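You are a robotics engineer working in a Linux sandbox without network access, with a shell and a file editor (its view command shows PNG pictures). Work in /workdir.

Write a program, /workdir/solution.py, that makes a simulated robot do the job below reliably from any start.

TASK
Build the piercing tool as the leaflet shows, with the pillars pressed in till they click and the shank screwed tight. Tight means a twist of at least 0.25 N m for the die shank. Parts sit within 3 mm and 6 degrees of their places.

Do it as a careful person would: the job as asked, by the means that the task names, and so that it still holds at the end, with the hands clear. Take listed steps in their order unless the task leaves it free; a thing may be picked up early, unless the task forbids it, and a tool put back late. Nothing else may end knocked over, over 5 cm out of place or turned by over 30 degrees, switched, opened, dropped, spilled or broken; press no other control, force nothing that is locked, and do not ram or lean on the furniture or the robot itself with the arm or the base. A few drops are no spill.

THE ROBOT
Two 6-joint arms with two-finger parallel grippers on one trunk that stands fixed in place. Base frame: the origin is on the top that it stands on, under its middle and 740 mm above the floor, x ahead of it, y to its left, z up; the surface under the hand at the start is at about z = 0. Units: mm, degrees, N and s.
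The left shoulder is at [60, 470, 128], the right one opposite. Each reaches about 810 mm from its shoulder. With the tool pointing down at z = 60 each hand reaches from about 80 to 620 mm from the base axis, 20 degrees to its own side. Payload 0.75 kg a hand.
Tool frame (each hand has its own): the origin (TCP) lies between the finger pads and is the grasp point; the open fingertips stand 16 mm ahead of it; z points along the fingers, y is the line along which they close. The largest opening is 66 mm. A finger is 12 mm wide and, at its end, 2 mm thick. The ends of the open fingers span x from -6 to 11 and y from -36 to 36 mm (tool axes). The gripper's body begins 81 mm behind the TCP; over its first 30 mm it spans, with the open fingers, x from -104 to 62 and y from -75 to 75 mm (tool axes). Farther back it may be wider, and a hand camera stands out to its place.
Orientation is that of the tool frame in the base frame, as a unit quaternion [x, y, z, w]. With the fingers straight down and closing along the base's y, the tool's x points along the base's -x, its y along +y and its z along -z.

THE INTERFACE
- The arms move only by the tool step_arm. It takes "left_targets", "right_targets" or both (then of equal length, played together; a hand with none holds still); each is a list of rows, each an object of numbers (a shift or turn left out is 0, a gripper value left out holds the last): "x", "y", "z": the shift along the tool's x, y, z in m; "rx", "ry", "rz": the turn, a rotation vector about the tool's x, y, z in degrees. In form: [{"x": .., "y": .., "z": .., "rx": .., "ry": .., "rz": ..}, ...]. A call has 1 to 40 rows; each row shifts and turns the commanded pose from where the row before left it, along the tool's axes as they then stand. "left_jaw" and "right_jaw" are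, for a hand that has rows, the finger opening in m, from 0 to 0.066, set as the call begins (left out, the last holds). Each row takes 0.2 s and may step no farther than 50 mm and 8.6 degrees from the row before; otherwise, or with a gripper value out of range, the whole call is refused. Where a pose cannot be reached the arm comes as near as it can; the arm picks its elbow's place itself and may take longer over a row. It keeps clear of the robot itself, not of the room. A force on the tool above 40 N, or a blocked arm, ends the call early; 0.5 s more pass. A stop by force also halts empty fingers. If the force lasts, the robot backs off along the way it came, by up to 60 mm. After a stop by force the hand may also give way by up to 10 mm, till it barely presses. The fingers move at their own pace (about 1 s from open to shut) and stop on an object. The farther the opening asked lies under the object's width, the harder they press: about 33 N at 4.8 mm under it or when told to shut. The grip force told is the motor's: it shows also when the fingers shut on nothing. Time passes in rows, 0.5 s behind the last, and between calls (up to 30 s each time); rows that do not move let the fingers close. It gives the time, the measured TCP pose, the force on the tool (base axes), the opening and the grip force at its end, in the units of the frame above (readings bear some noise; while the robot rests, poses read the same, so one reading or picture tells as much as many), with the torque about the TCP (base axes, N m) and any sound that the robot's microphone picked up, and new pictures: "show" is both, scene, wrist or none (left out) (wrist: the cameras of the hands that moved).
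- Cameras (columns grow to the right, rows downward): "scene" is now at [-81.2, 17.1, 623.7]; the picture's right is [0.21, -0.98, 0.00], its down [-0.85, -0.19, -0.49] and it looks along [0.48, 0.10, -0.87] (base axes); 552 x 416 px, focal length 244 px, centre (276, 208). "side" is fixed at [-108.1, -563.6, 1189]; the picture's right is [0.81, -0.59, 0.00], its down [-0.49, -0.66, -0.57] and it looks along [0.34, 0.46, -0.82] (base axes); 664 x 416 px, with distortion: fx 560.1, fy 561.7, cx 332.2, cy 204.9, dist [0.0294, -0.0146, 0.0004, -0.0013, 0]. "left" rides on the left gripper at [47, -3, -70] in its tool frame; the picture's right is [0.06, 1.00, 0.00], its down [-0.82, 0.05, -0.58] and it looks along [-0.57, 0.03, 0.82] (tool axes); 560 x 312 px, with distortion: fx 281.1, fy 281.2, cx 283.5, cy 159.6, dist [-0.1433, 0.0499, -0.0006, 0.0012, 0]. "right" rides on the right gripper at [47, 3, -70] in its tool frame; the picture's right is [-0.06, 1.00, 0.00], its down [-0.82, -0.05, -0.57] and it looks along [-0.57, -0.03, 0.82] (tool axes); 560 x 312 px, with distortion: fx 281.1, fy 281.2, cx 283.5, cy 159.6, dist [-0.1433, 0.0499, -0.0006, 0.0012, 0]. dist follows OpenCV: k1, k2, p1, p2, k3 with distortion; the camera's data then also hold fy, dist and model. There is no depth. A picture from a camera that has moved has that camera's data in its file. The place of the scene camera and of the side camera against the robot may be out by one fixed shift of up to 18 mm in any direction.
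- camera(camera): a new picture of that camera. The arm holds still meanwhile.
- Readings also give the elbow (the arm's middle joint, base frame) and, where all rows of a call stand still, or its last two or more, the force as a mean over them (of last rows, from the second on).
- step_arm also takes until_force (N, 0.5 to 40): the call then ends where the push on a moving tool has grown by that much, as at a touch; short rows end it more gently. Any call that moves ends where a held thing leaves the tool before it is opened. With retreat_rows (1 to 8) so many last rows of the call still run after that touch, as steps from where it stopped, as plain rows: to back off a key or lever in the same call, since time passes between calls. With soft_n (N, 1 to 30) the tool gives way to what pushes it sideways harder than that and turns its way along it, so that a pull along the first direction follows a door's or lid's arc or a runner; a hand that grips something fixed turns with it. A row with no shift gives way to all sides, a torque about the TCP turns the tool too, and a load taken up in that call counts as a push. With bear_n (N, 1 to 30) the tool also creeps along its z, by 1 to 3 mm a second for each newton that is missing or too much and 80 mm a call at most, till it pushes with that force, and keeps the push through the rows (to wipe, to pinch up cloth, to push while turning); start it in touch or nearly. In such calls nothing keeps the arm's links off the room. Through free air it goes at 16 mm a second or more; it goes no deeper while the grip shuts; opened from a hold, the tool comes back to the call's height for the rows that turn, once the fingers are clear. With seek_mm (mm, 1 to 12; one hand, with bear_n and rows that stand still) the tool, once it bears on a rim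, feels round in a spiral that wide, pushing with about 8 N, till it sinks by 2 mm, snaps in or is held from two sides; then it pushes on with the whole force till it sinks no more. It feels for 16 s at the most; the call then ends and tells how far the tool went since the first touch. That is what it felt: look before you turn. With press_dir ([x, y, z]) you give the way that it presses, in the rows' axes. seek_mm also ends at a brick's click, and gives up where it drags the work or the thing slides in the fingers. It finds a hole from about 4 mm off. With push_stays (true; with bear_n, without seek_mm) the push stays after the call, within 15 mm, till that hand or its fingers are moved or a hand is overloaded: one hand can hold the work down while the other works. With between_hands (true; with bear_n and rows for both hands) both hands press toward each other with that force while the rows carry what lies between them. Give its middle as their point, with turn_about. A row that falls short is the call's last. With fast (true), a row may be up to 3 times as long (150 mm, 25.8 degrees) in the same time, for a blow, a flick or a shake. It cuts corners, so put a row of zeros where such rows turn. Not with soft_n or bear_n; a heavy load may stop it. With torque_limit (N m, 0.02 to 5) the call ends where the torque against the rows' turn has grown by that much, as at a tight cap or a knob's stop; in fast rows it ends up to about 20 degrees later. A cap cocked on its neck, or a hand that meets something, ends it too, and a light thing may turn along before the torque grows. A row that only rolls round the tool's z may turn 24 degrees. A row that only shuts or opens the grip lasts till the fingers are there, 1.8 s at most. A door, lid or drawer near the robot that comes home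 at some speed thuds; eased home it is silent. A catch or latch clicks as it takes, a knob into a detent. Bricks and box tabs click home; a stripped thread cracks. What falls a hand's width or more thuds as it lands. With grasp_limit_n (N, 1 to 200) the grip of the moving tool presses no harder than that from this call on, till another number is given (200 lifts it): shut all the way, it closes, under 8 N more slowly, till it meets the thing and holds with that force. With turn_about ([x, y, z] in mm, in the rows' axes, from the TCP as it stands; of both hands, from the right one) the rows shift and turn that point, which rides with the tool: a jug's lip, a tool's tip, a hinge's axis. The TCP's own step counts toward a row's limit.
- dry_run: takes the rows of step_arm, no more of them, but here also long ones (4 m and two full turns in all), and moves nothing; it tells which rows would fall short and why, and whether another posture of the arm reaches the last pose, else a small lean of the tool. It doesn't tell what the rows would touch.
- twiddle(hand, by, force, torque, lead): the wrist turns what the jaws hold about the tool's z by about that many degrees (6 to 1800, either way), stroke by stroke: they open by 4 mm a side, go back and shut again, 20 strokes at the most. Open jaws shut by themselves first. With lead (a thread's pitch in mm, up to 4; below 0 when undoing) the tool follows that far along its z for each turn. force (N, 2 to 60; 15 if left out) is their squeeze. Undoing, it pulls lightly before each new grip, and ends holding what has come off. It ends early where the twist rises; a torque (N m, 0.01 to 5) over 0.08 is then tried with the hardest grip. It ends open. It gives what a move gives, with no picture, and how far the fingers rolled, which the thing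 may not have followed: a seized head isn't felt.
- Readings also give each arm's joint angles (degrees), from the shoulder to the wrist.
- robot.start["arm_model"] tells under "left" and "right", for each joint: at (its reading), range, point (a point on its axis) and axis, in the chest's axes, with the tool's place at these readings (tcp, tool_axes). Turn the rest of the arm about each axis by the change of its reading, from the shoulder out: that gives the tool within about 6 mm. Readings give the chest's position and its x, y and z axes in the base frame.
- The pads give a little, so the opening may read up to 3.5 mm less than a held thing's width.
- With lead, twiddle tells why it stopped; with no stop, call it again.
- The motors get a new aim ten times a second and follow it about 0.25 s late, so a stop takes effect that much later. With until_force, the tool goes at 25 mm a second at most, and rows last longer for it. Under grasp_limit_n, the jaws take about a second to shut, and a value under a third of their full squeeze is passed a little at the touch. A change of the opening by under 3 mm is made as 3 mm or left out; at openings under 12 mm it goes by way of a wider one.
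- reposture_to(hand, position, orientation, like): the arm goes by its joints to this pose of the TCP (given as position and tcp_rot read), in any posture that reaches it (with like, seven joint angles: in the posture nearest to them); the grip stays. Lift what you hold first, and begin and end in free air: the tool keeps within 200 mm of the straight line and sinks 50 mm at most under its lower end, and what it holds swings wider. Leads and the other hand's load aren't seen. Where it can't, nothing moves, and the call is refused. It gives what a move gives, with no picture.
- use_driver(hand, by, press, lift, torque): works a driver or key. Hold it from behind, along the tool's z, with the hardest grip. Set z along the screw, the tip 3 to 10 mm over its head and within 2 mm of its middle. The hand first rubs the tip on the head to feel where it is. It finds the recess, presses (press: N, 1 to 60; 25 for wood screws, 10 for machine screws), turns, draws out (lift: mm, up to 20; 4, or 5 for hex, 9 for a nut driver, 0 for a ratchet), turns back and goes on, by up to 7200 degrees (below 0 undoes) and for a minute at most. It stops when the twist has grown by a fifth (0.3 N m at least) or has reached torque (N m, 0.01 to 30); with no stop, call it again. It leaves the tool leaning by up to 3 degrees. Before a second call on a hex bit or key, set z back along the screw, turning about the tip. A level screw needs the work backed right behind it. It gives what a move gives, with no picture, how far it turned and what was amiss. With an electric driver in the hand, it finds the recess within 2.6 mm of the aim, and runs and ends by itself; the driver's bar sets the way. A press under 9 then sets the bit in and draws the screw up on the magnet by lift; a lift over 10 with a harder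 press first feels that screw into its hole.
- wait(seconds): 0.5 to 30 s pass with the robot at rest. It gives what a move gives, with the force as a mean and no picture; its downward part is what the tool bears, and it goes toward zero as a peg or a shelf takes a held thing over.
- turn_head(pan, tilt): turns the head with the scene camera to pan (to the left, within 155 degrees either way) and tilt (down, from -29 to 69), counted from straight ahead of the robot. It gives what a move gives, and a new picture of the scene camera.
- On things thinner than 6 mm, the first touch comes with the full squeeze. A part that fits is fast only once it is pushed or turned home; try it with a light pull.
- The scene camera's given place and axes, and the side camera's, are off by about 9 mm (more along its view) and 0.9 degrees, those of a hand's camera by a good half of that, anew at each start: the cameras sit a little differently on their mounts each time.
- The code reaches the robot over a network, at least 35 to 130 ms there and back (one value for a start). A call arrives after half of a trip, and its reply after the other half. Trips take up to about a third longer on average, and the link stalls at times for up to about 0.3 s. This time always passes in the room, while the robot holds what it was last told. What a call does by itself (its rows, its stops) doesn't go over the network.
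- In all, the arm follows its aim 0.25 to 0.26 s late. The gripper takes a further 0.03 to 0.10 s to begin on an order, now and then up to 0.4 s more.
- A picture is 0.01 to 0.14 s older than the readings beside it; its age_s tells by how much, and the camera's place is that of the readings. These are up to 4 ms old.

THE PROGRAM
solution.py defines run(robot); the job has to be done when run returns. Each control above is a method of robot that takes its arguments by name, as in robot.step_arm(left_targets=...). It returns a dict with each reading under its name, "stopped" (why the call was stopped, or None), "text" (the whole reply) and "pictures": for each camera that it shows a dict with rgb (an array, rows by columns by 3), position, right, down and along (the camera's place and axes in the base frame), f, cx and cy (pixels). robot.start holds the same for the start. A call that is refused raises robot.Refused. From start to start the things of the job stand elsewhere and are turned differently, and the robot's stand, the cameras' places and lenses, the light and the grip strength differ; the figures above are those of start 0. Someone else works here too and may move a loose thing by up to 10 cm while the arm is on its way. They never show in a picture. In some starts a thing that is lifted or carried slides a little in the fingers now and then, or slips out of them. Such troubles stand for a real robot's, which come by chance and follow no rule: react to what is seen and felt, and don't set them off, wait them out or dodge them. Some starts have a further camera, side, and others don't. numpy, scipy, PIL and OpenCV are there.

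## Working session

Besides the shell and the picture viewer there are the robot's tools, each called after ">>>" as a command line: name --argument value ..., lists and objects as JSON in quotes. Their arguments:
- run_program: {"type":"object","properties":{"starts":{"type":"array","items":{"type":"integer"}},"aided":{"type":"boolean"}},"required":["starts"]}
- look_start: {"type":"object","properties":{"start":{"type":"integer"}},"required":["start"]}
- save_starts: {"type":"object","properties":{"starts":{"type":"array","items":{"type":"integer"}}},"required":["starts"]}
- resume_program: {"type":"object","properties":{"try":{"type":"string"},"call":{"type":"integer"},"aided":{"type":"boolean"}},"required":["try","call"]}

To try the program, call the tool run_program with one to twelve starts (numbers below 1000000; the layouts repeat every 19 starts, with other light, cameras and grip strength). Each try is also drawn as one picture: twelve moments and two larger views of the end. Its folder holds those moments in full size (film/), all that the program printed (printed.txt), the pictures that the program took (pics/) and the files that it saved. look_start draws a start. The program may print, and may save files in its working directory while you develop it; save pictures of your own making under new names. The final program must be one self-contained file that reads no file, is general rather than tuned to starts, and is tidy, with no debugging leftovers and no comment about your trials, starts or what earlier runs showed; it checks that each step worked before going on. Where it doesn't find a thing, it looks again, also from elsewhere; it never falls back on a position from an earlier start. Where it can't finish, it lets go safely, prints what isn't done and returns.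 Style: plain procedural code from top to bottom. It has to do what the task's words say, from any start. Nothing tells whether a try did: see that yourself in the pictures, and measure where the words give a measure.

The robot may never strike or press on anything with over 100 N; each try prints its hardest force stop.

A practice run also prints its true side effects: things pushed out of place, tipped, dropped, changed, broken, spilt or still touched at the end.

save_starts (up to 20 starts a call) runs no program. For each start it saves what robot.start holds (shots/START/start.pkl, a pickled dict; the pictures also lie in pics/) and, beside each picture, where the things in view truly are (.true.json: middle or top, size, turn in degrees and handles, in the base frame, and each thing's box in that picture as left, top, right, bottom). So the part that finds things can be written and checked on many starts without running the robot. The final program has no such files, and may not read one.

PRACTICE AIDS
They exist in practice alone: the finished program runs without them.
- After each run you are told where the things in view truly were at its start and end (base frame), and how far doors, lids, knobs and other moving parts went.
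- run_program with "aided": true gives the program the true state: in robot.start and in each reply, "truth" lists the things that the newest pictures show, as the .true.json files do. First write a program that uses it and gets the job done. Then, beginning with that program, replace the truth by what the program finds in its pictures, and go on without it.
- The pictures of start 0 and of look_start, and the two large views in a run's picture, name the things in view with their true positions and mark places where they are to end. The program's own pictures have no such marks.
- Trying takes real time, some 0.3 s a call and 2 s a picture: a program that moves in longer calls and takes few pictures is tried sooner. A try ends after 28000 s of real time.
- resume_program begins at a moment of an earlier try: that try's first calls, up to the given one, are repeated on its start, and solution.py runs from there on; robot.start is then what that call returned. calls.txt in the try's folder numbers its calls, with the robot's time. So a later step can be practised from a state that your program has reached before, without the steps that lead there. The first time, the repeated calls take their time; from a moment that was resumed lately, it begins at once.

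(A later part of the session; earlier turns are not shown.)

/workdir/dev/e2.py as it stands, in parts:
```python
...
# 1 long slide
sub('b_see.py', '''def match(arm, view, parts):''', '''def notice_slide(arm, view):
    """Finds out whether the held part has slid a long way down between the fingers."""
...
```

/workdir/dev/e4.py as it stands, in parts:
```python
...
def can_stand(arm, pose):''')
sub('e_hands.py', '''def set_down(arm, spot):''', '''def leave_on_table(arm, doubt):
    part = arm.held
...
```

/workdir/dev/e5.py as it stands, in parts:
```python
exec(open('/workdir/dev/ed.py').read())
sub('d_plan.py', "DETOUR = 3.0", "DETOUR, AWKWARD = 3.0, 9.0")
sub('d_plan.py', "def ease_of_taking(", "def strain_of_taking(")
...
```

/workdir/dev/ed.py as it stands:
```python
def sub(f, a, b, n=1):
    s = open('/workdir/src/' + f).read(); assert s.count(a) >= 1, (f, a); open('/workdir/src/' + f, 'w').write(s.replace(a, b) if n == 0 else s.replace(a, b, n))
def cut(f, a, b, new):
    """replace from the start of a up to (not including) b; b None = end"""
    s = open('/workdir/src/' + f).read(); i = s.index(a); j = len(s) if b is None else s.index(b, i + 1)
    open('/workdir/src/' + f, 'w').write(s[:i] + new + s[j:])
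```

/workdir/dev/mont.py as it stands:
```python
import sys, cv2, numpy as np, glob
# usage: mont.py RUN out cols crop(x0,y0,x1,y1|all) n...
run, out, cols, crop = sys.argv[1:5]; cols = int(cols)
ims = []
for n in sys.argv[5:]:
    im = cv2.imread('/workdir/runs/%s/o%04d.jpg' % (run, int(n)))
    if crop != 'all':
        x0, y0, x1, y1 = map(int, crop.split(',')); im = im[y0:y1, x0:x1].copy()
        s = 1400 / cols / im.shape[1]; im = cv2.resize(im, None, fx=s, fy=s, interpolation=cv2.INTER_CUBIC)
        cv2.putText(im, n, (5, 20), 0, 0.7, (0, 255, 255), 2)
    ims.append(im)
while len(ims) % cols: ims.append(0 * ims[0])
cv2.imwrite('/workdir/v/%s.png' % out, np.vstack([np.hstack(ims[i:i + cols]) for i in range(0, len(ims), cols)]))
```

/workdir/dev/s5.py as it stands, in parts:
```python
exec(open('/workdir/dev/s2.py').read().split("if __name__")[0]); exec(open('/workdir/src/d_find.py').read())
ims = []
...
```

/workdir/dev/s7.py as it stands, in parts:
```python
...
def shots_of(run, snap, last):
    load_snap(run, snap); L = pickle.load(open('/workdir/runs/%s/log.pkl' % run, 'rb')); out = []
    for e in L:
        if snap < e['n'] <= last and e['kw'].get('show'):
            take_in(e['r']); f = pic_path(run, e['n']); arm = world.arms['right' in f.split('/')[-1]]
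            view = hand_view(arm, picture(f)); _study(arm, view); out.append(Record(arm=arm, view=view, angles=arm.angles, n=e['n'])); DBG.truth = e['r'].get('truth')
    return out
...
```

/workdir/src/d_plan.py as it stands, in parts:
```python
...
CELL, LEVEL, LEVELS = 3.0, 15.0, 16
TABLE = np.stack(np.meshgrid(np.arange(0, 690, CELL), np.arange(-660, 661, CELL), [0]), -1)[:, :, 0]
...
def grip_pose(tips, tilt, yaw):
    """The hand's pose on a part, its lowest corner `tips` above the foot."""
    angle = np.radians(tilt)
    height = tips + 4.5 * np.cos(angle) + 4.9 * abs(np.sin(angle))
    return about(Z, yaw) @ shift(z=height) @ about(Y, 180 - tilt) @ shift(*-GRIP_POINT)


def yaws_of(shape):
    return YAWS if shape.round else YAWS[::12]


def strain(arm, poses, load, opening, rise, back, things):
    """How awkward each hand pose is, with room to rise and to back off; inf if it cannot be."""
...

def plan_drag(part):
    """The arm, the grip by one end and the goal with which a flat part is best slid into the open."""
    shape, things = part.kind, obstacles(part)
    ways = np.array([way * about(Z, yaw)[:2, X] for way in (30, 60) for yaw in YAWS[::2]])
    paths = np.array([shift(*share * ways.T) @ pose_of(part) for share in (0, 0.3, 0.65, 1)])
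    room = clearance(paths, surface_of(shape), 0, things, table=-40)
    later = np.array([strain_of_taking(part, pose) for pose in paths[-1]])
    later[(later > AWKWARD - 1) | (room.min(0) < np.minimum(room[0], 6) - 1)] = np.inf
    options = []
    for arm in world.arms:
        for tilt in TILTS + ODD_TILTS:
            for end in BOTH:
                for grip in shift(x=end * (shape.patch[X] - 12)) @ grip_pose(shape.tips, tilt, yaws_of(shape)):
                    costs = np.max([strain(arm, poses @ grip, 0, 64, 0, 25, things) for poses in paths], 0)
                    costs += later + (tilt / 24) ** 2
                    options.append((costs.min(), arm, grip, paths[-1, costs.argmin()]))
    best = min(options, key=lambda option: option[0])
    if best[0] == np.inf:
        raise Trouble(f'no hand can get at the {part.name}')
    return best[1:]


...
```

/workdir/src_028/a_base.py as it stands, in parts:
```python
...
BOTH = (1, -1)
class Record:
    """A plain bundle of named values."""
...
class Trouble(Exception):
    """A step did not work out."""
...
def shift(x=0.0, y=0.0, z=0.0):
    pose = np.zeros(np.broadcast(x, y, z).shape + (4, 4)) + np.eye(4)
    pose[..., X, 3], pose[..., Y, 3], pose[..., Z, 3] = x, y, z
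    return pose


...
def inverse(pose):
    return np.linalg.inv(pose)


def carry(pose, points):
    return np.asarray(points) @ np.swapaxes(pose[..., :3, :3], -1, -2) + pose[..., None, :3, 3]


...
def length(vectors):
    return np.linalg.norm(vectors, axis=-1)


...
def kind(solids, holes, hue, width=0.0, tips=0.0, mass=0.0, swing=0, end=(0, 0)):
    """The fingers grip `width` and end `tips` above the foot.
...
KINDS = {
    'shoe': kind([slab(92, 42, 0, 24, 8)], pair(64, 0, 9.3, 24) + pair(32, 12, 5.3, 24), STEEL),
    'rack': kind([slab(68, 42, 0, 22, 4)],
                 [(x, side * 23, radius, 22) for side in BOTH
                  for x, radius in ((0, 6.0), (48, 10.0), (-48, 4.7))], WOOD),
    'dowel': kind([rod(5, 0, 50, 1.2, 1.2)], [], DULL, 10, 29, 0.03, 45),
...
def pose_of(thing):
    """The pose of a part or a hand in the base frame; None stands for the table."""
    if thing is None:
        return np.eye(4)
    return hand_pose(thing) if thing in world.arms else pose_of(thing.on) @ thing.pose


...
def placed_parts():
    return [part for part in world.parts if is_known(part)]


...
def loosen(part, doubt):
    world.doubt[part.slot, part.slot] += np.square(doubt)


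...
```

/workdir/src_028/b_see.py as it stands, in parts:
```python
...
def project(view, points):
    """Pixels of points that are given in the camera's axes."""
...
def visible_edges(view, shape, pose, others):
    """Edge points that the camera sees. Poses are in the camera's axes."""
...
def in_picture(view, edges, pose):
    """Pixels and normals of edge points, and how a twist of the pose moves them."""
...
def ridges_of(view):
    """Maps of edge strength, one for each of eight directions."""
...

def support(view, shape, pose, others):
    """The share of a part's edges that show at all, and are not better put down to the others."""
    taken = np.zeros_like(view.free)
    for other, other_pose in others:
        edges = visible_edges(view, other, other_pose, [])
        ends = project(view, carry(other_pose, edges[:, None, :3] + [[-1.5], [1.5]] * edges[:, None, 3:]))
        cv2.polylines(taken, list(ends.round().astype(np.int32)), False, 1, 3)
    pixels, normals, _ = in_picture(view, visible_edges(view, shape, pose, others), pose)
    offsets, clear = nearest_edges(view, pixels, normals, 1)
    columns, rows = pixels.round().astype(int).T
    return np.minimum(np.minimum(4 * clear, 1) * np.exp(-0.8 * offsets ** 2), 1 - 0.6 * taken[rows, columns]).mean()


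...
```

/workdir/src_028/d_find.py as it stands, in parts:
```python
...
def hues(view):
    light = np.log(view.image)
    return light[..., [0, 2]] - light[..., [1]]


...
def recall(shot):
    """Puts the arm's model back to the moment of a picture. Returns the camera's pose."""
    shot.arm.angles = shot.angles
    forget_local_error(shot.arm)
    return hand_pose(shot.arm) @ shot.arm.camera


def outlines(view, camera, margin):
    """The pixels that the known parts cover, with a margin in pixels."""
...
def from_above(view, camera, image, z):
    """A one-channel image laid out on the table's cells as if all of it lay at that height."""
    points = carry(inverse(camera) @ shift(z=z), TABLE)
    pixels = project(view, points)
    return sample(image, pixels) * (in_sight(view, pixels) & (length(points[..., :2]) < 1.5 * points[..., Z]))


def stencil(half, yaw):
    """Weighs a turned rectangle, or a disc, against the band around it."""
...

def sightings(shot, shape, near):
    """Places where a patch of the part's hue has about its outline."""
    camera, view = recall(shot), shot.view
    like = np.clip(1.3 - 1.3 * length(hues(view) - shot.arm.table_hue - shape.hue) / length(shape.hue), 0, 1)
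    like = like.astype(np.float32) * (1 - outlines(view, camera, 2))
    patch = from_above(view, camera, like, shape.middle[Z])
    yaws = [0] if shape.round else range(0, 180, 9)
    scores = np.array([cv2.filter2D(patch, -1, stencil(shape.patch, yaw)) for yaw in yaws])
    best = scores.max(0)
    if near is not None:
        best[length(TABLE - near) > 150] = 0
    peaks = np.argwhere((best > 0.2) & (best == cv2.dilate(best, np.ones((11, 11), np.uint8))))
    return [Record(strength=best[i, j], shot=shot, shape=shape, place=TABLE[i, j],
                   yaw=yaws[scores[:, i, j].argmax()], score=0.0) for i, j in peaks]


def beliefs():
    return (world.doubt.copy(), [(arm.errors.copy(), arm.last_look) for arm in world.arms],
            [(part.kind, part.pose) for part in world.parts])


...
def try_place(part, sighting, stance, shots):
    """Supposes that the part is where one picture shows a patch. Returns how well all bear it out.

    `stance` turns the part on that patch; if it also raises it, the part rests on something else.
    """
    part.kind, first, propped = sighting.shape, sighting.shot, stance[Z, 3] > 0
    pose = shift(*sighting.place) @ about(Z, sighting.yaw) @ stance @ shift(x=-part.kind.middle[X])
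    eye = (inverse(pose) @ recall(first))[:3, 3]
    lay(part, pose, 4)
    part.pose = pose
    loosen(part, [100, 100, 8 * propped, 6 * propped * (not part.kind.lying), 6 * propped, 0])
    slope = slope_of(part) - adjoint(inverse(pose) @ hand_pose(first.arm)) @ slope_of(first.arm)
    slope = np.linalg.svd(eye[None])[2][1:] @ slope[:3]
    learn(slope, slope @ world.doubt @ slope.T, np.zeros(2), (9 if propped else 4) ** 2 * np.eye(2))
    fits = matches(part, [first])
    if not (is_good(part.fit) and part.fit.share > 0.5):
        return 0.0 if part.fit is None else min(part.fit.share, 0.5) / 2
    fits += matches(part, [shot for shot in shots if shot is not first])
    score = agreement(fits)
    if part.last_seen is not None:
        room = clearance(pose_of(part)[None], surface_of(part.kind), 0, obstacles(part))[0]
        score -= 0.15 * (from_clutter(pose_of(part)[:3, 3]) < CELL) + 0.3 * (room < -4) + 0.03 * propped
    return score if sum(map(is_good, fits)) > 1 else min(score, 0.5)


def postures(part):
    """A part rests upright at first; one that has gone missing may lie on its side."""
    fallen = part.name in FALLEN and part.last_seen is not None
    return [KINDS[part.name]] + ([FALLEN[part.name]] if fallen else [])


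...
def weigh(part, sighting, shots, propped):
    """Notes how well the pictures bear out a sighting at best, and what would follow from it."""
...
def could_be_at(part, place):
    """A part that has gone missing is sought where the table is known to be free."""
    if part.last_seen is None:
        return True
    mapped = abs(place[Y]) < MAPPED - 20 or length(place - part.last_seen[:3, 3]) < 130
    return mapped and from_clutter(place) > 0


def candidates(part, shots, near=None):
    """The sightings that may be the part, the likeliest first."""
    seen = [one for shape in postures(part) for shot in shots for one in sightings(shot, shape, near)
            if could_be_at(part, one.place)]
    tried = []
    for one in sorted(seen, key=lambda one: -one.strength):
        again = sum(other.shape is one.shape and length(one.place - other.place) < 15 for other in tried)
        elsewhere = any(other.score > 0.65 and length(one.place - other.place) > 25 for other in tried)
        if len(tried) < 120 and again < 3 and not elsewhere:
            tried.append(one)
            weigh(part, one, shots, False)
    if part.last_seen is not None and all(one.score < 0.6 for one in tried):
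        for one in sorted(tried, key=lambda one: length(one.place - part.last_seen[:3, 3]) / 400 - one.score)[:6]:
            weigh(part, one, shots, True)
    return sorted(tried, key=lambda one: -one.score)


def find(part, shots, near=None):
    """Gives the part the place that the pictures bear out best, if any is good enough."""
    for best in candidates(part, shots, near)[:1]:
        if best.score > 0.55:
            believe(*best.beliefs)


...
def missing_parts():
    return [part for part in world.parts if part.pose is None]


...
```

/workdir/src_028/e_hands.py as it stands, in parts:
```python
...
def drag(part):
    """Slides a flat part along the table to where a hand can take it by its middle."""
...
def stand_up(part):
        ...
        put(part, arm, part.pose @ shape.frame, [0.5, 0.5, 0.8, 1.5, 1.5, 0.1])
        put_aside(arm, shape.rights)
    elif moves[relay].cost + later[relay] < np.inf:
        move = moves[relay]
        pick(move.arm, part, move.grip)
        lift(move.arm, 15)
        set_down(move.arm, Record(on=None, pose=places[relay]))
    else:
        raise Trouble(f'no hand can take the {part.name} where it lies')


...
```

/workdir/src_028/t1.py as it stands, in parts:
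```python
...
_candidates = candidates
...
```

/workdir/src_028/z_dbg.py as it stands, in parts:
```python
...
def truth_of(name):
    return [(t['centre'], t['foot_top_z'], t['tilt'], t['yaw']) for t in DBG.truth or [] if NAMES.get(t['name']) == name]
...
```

```bash
cd /workdir && cat dev/pic.py; ls dev/*.py | tr '\n' ' '; grep -n "CAND\|FIND\|SNAP\|TROUBLE" runs/026_start119/log.txt | tail -22 | cut -c1-250
```

```text
import glob, re, cv2, numpy as np
def pic_path(run, n):
    O = sorted(int(re.search(r'o(\d+)', p.split('/')[-1]).group(1)) for p in glob.glob('/workdir/runs/%s/o*.jpg' % run))
    P = sorted((p for p in glob.glob('/workdir/runs/%s/pics/*.png' % run) if int(p.split('/')[-1].split('_')[0]) > 0), key=lambda p: int(p.split('/')[-1].split('_')[0]))
    assert len(O) == len(P), (len(O), len(P))
    return P[O.index(n)]
def g(run, n, box=(0, 0, 560, 312), s=1.0):
    a = cv2.imread(pic_path(run, n))[box[1]:box[3], box[0]:box[2]]
    a = (255 * (a / 255.) ** 0.7).astype(np.uint8)
    return cv2.resize(a, None, fx=s, fy=s, interpolation=cv2.INTER_CUBIC)
dev/e1.py dev/e2.py dev/e3.py dev/e4.py dev/e5.py dev/ed.py dev/f1.py dev/f2.py dev/geo.py dev/h1.py dev/h2.py dev/h3.py dev/h4.py dev/h5.py dev/h6.py dev/h7.py dev/kin.py dev/lib0.py dev/m1.py dev/m2.py dev/m3.py dev/mont.py dev/p1.py dev/p2.py dev/p3.py dev/p4.py dev/pic.py dev/plot.py dev/q1.py dev/q2.py dev/q3.py dev/q4.py dev/q5.py dev/replay.py dev/s1.py dev/s2.py dev/s20.py dev/s21.py dev/s22.py dev/s23.py dev/s24.py dev/s25.py dev/s26.py dev/s27.py dev/s28.py dev/s29.py dev/s3.py dev/s30.py dev/s4.py dev/s5.py dev/s6.py dev/s7.py dev/s8.py dev/seq.py dev/sum.py dev/t.py dev/tilts.py dev/vis0.py dev/y1.py 540:CAND pillar 4 54 [('U', [456.0, -423.0], 0.38), ('L', [549.0, -450.0], 0.33), ('U', [531.0, -372.0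], 0.28), ('U', [450.0, -315.0], 0.27), ('L', [459.0, -306.0], 0.25)] [([353.0, -63.0, 54.0], [4.0, 104.0], 0, -77.0), ([326.0, 54.0, 33.0], [20.0, 
541:FIND pillar 4 None
548:CAND pillar 4 56 [('U', [564.0, -396.0], 0.37), ('L', [417.0, -384.0], 0.35), ('L', [417.0, -387.0], 0.34), ('L', [417.0, -381.0], 0.3), ('U', [546.0, -393.0], 0.3)] [([353.0, -63.0, 54.0], [4.0, 104.0], 0, -77.0), ([326.0, 54.0, 33.0], [20.0, 46
549:FIND pillar 4 None
556:CAND pillar 4 46 [('L', [408.0, -444.0], 0.42), ('L', [459.0, -423.0], 0.33), ('U', [405.0, -459.0], 0.32), ('L', [552.0, -441.0], 0.25), ('L', [516.0, -360.0], 0.25)] [([353.0, -63.0, 54.0], [4.0, 104.0], 0, -77.0), ([326.0, 54.0, 33.0], [20.0, 
557:FIND pillar 4 None
564:CAND pillar 4 43 [('L', [549.0, -312.0], 0.36), ('U', [471.0, -429.0], 0.23), ('U', [465.0, -465.0], 0.23), ('L', [405.0, -429.0], 0.23), ('L', [411.0, -405.0], 0.23)] [([353.0, -63.0, 54.0], [4.0, 104.0], 0, -77.0), ([326.0, 54.0, 33.0], [20.0, 
565:FIND pillar 4 None
600:CAND pillar 16 91 [('L', [315.0, 60.0], 0.71), ('L', [291.0, 27.0], 0.46), ('L', [405.0, -438.0], 0.43), ('U', [57.0, 27.0], 0.37), ('L', [462.0, -444.0], 0.25)] [([353.0, -63.0, 54.0], [4.0, 104.0], 0, -77.0), ([326.0, 54.0, 33.0], [20.0, 46.0],
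608:CAND pillar 4 10 [('L', [315.0, 60.0], 0.72), ('L', [291.0, 27.0], 0.23), ('U', [309.0, 63.0], 0.23), ('L', [300.0, -24.0], 0.22), ('U', [309.0, 3.0], 0.17)] [([353.0, -63.0, 54.0], [4.0, 104.0], 0, -77.0), ([326.0, 54.0, 33.0], [20.0, 46.0], 90,
609:FIND pillar 4 (True, array([329., 45.]), np.float64(-137.0))
611:TROUBLE no hand can take the pillar where it lies
613:SNAP 531 pillar
615:TROUBLE no hand can take the pillar where it lies
617:SNAP 533 pillar
619:TROUBLE no hand can take the pillar where it lies
621:SNAP 535 pillar
623:TROUBLE no hand can take the pillar where it lies
624:SNAP 535 pillar
626:TROUBLE no hand can take the pillar where it lies
627:SNAP 535 pillar
629:TROUBLE no hand can take the pillar where it lies
```

```bash
cd /workdir && python dev/mont.py 028_start134 m1 2 all 454 457 459 461
```

```text
(no output)
```

View /workdir/v/m1.png

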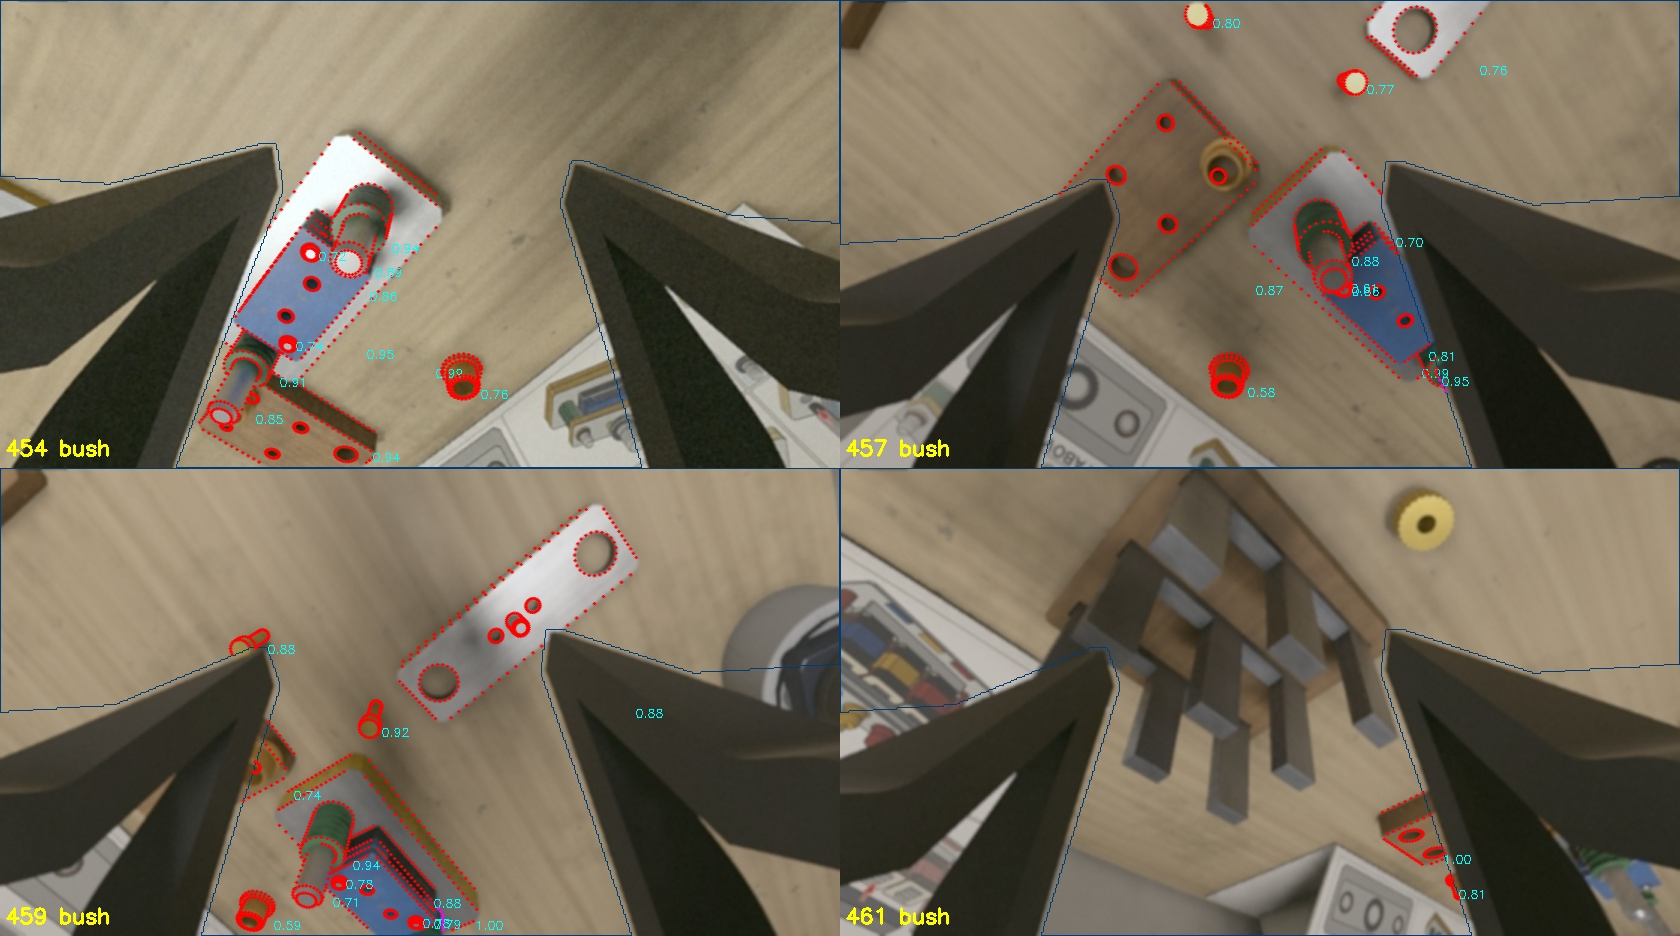

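```bash
cd /workdir && cat > dev/e6.py <<'EOF'
exec(open('/workdir/dev/ed.py').read())
cut('b_see.py', 'def support(view', '    pixels, normals, _ = in_picture(view, visible_edges(view, shape, pose, others), pose)', '''def traced(view, things, width):
    """The pixels near the edges of these things."""
    mask = np.zeros_like(view.free)
    for shape, pose in things:
        edges = visible_edges(view, shape, pose, [])
        ends = project(view, carry(pose, edges[:, None, :3] + width / 2 * np.c_[[-1, 1]] * edges[:, None, 3:]))
        cv2.polylines(mask, list(ends.round().astype(np.int32)), False, 1, width)
    return mask


def support(view, shape, pose, others):
    """The share of a part's edges that show at all, and are not better put down to the others."""
    taken = traced(view, others, 3)
''')
cut('d_find.py', 'def sightings(shot', 'def beliefs', '''def strange_edges(view, camera):
    """The pixels on and between edges that no known part accounts for."""
    known = traced(view, [(part.kind, inverse(camera) @ pose_of(part)) for part in placed_parts()], 7)
    edges = (ridges_of(view).max(0) > 0.3) * (1 - known)
    return cv2.morphologyEx(edges, cv2.MORPH_CLOSE, cv2.getStructuringElement(cv2.MORPH_ELLIPSE, (21, 21)))


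def sightings(shot, shape, near, floor):
    """Places where a patch has about the part's outline: on the table, or on a flat part as its `floor`.

    Against the table the part shows by its hue, against other parts by its edges.
    """
    camera, view = recall(shot), shot.view
    like = np.clip(1.3 - 1.3 * length(hues(view) - shot.arm.table_hue - shape.hue) / length(shape.hue), 0, 1)
    like = np.where(outlines(view, camera, 2), 0 if floor is None else strange_edges(view, camera), like)
    places = TABLE + [0, 0, 0 if floor is None else pose_of(floor)[Z, 3] + floor.kind.middle[Z]]
    patch = from_above(view, camera, like.astype(np.float32), places[0, 0, Z] + shape.middle[Z])
    yaws = [0] if shape.round else range(0, 180, 9)
    scores = np.array([cv2.filter2D(patch, -1, stencil(shape.patch, yaw)) for yaw in yaws])
    best = scores.max(0)
    if near is not None:
        best[length(places - near) > 150] = 0
    if floor is not None:
        best[(abs(carry(inverse(pose_of(floor)), places)[..., :2]) > floor.kind.patch + CELL).any(-1)] = 0
    peaks = np.argwhere((best > 0.2) & (best == cv2.dilate(best, np.ones((11, 11), np.uint8))))
    return [Record(strength=best[i, j], shot=shot, shape=shape, place=places[i, j],
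                   yaw=yaws[scores[:, i, j].argmax()], score=0.0) for i, j in peaks]


''')
sub('d_find.py', "loosen(part, [100, 100, 8 * propped, 6", "loosen(part, [100, 100, 8 if propped else sighting.place[Z] > 0, 6")
cut('d_find.py', 'def candidates(part', 'def find(part', '''def weigh_all(part, shots, near, floors):
    """Weighs the sightings on these floors, the strongest first, and returns them."""
    seen = [one for shape in postures(part) for shot in shots for floor in floors
            for one in sightings(shot, shape, near, floor) if could_be_at(part, one.place)]
    tried = []
    for one in sorted(seen, key=lambda one: -one.strength):
        again = sum(other.shape is one.shape and length(one.place - other.place) < 15 for other in tried)
        elsewhere = any(other.score > 0.65 and length(one.place - other.place) > 25 for other in tried)
        if len(tried) < 120 and again < 3 and not elsewhere:
            tried.append(one)
            weigh(part, one, shots, False)
    return tried


def candidates(part, shots, near=None):
    """The sightings that may be the part, the likeliest first. A lost one may rest on another."""
    tried = weigh_all(part, shots, near, [None])
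    if part.last_seen is not None and all(one.score < 0.6 for one in tried):
        tried += weigh_all(part, shots, near, [other for other in placed_parts() if not KINDS[other.name].round])
    if part.last_seen is not None and all(one.score < 0.6 for one in tried):
        for one in sorted(tried, key=lambda one: length(one.place - part.last_seen[:3, 3]) / 400 - one.score)[:6]:
            weigh(part, one, shots, True)
    return sorted(tried, key=lambda one: -one.score)


''')
# drag lying parts that cannot be taken
sub('d_plan.py', "for grip in shift(x=end * (shape.patch[X] - 12)) @ grip_pose(shape.tips, tilt, yaws_of(shape)):\n                    costs = np.max([strain(arm, poses @ grip, 0, 64, 0, 25, things) for poses in paths], 0)",
 "for grip in shift(x=end) @ grip_pose(shape.tips, tilt, yaws_of(shape)):\n                    costs = np.max([strain(arm, at @ grip, 0, shape.width + 14, 0, 25, things) for at in paths], 0)")
sub('d_plan.py', "            for end in BOTH:\n", "            for end in shape.middle[X] + np.multiply(BOTH, shape.patch[X] - 12):\n")
sub('e_hands.py', '''    else:
        raise Trouble(f'no hand can take the {part.name} where it lies')''', '''    else:
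        drag(part)''')
EOF
python dev/e6.py; cat > dev/s31.py <<'EOF'
exec(open('/workdir/dev/s7.py').read())
import os; os.chdir('/tmp')
def log(*a): pass
run, snap, last = sys.argv[1], int(sys.argv[2]), int(sys.argv[3])
shots = shots_of(run, snap, last); part = missing_parts()[0]; t = time.time()
c = _candidates(part, shots); print(len(shots), len(c), '%.0fs' % (time.time() - t), truth_of(part.name))
for o in c[:8]: print('L' if o.shape.lying else 'U', o.place, o.shot.n, '%.2f %.2f' % (o.strength, o.score))
ims = []
for s in shots[:6]:
    cam = recall(s); m = strange_edges(s.view, cam) * outlines(s.view, cam, 2); im = np.clip(s.view.image[:, :, ::-1], 0, 255).astype(np.uint8); im[m > 0, 2] = 255; ims.append(im)
while len(ims) % 2: ims.append(0 * ims[0])
cv2.imwrite('/workdir/v/m1.png', np.vstack([np.hstack(ims[i:i + 2]) for i in range(0, len(ims), 2)]))
EOF
python dev/s31.py 028_start134 451 459; grep -n "SNAP\|FORGET" runs/026_start119/log.txt | tail -12 | cut -c1-120
```

```text
199:SNAP 168 button
207:FORGET button [467. -38. 0.] [([440.0, 53.0, 11.0], [0.0, 22.0], 0, -5.0), ([355.0, 17.0, 35.0], [24.0, 46.0], 0, 43
318:SNAP 275 bridge
348:SNAP 303 pillar
405:SNAP 352 pillar
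454:FORGET pillar [365. 59. 19.] [([353.0, -63.0, 54.0], [4.0, 104.0], 0, -77.0)]
457:SNAP 398 pillar
613:SNAP 531 pillar
617:SNAP 533 pillar
621:SNAP 535 pillar
624:SNAP 535 pillar
627:SNAP 535 pillarTraceback (most recent call last):
  File "/workdir/dev/s31.py", line 6, in <module>
    c = _candidates(part, shots); print(len(shots), len(c), '%.0fs' % (time.time() - t), truth_of(part.name))
        ^^^^^^^^^^^
NameError: name '_candidates' is not defined
```

```bash
cd /workdir && sed -i 's/_candidates(/candidates(/' dev/s31.py && python dev/s31.py 028_start134 451 459; cp v/m1.png v/m2.png;  python dev/s31.py 026_start119 398 406
```

```text
3 19 8s [([492.0, -2.0, 12.0], [0.0, 23.0], 0, 127.0), ([365.0, -130.0, 34.0], [22.0, 45.0], 0, 173.0)]
U [ 366.   -135.     21.94] 457 0.57 0.71
L [ 363.   -129.     21.94] 457 0.71 0.54
L [ 192.   -141.     11.98] 459 0.90 0.50
L [ 426.   -117.     21.94] 457 0.71 0.36
L [372.    93.    23.97] 454 0.86 0.36
L [ 480. -351.    0.] 457 0.43 0.24
L [ 360.   -117.     21.94] 459 0.62 0.22
L [336.   -84.    23.97] 457 0.83 0.21
3 68 11s [([353.0, -63.0, 54.0], [4.0, 104.0], 0, -77.0), ([326.0, 54.0, 33.0], [20.0, 46.0], 90, -47.0)]
L [339.    54.    23.98] 401 0.68 0.52
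L [321.    54.    23.98] 403 0.67 0.42
L [357.    66.    23.98] 401 0.67 0.41
U [342.   -57.    23.98] 401 0.64 0.30
L [354.    90.    23.98] 403 0.64 0.30
L [366.   -99.    23.98] 401 0.47 0.28
U [351.   -18.    40.09] 401 0.61 0.25
U [387.  -45.   56.9] 401 0.57 0.25
```

View /workdir/v/m2.png

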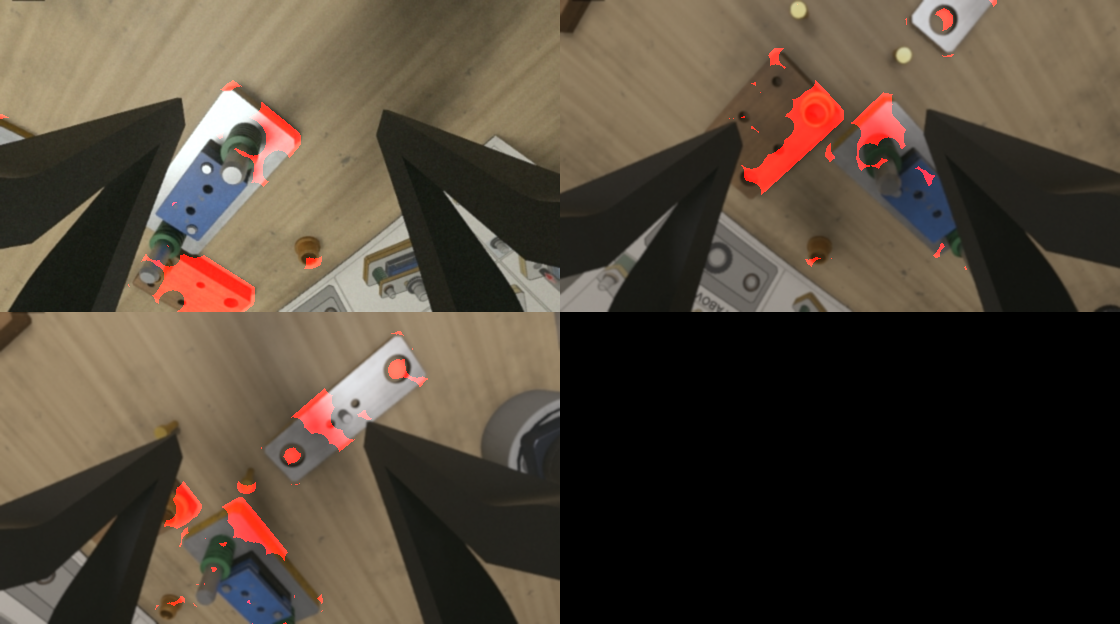

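View /workdir/v/m1.png

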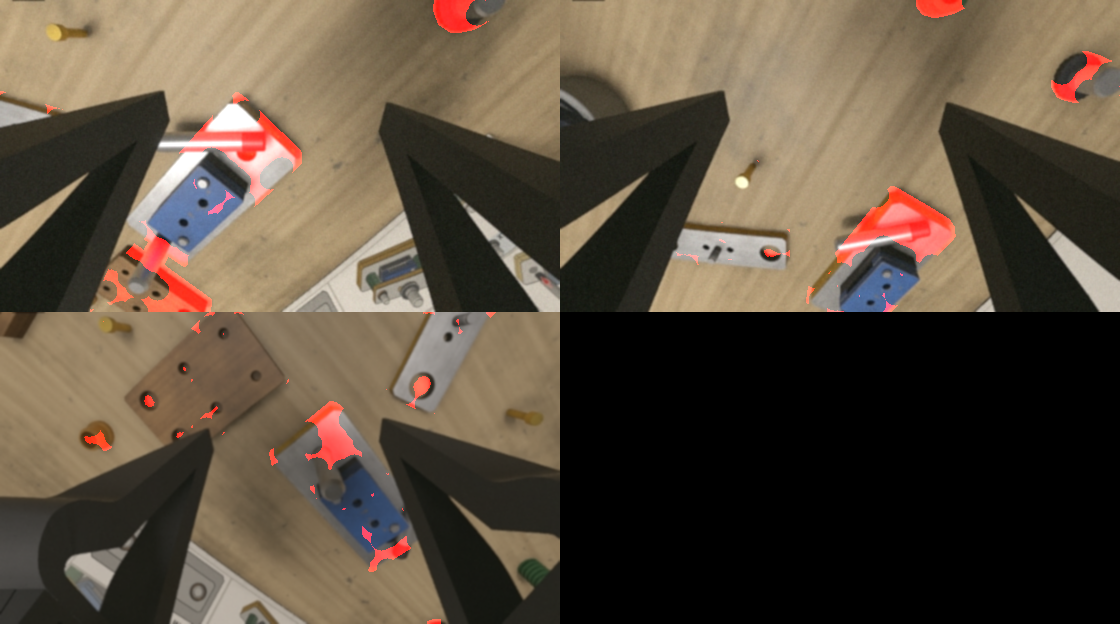

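```bash
cd /workdir && cat > dev/e7.py <<'EOF'
exec(open('/workdir/dev/ed.py').read())
sub('d_find.py', '''    edges = (ridges_of(view).max(0) > 0.3) * (1 - known)
''', '''    inside = cv2.erode(outlines(view, camera, 0), np.ones((5, 5), np.uint8))
    ridges = ridges_of(view).max(0)
    edges = (ridges > 0.45) * (ridges > cv2.GaussianBlur(ridges, (0, 0), 4) + 0.08) * inside * (1 - known)
''')
sub('d_find.py', '"""The pixels on and between edges that no known part accounts for."""', '"""The pixels on and between sharp edges that lie on known parts and do not belong to them."""')
EOF
python dev/e7.py; python dev/s31.py 028_start134 451 459; cp v/m1.png v/m2.png;  python dev/s31.py 026_start119 398 406; python -c "
import cv2,numpy as np
a=cv2.imread('/workdir/v/m1.png');b=cv2.imread('/workdir/v/m2.png')
cv2.imwrite('/workdir/v/m1.png',np.vstack([a[:312],b[:312],np.hstack([a[312:,:560],b[312:,:560]])]))"
```

```text
3 8 5s [([492.0, -2.0, 12.0], [0.0, 23.0], 0, 127.0), ([365.0, -130.0, 34.0], [22.0, 45.0], 0, 173.0)]
U [ 375.   -129.     21.94] 457 0.93 0.69
L [ 360.   -129.     21.94] 459 0.47 0.40
L [ 375.   -129.     21.94] 457 0.94 0.24
L [ 480. -351.    0.] 457 0.43 0.24
L [ 393. -354.    0.] 459 0.38 0.21
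U [ 360.   -129.     21.94] 459 0.39 0.21
U [ 480. -351.    0.] 457 0.41 0.10
U [ 393. -354.    0.] 459 0.36 0.09
3 34 9s [([353.0, -63.0, 54.0], [4.0, 104.0], 0, -77.0), ([326.0, 54.0, 33.0], [20.0, 46.0], 90, -47.0)]
L [336.    51.    23.98] 401 0.58 0.71
L [342.    39.    40.09] 403 0.20 0.39
L [351.    69.    23.98] 403 0.49 0.36
U [357.   -60.    23.98] 401 0.56 0.31
L [366.   -90.    23.98] 401 0.27 0.29
U [363.    30.    23.98] 401 0.27 0.25
U [336.    78.    23.98] 401 0.83 0.23
U [354.   -39.    40.09] 401 0.47 0.21
```

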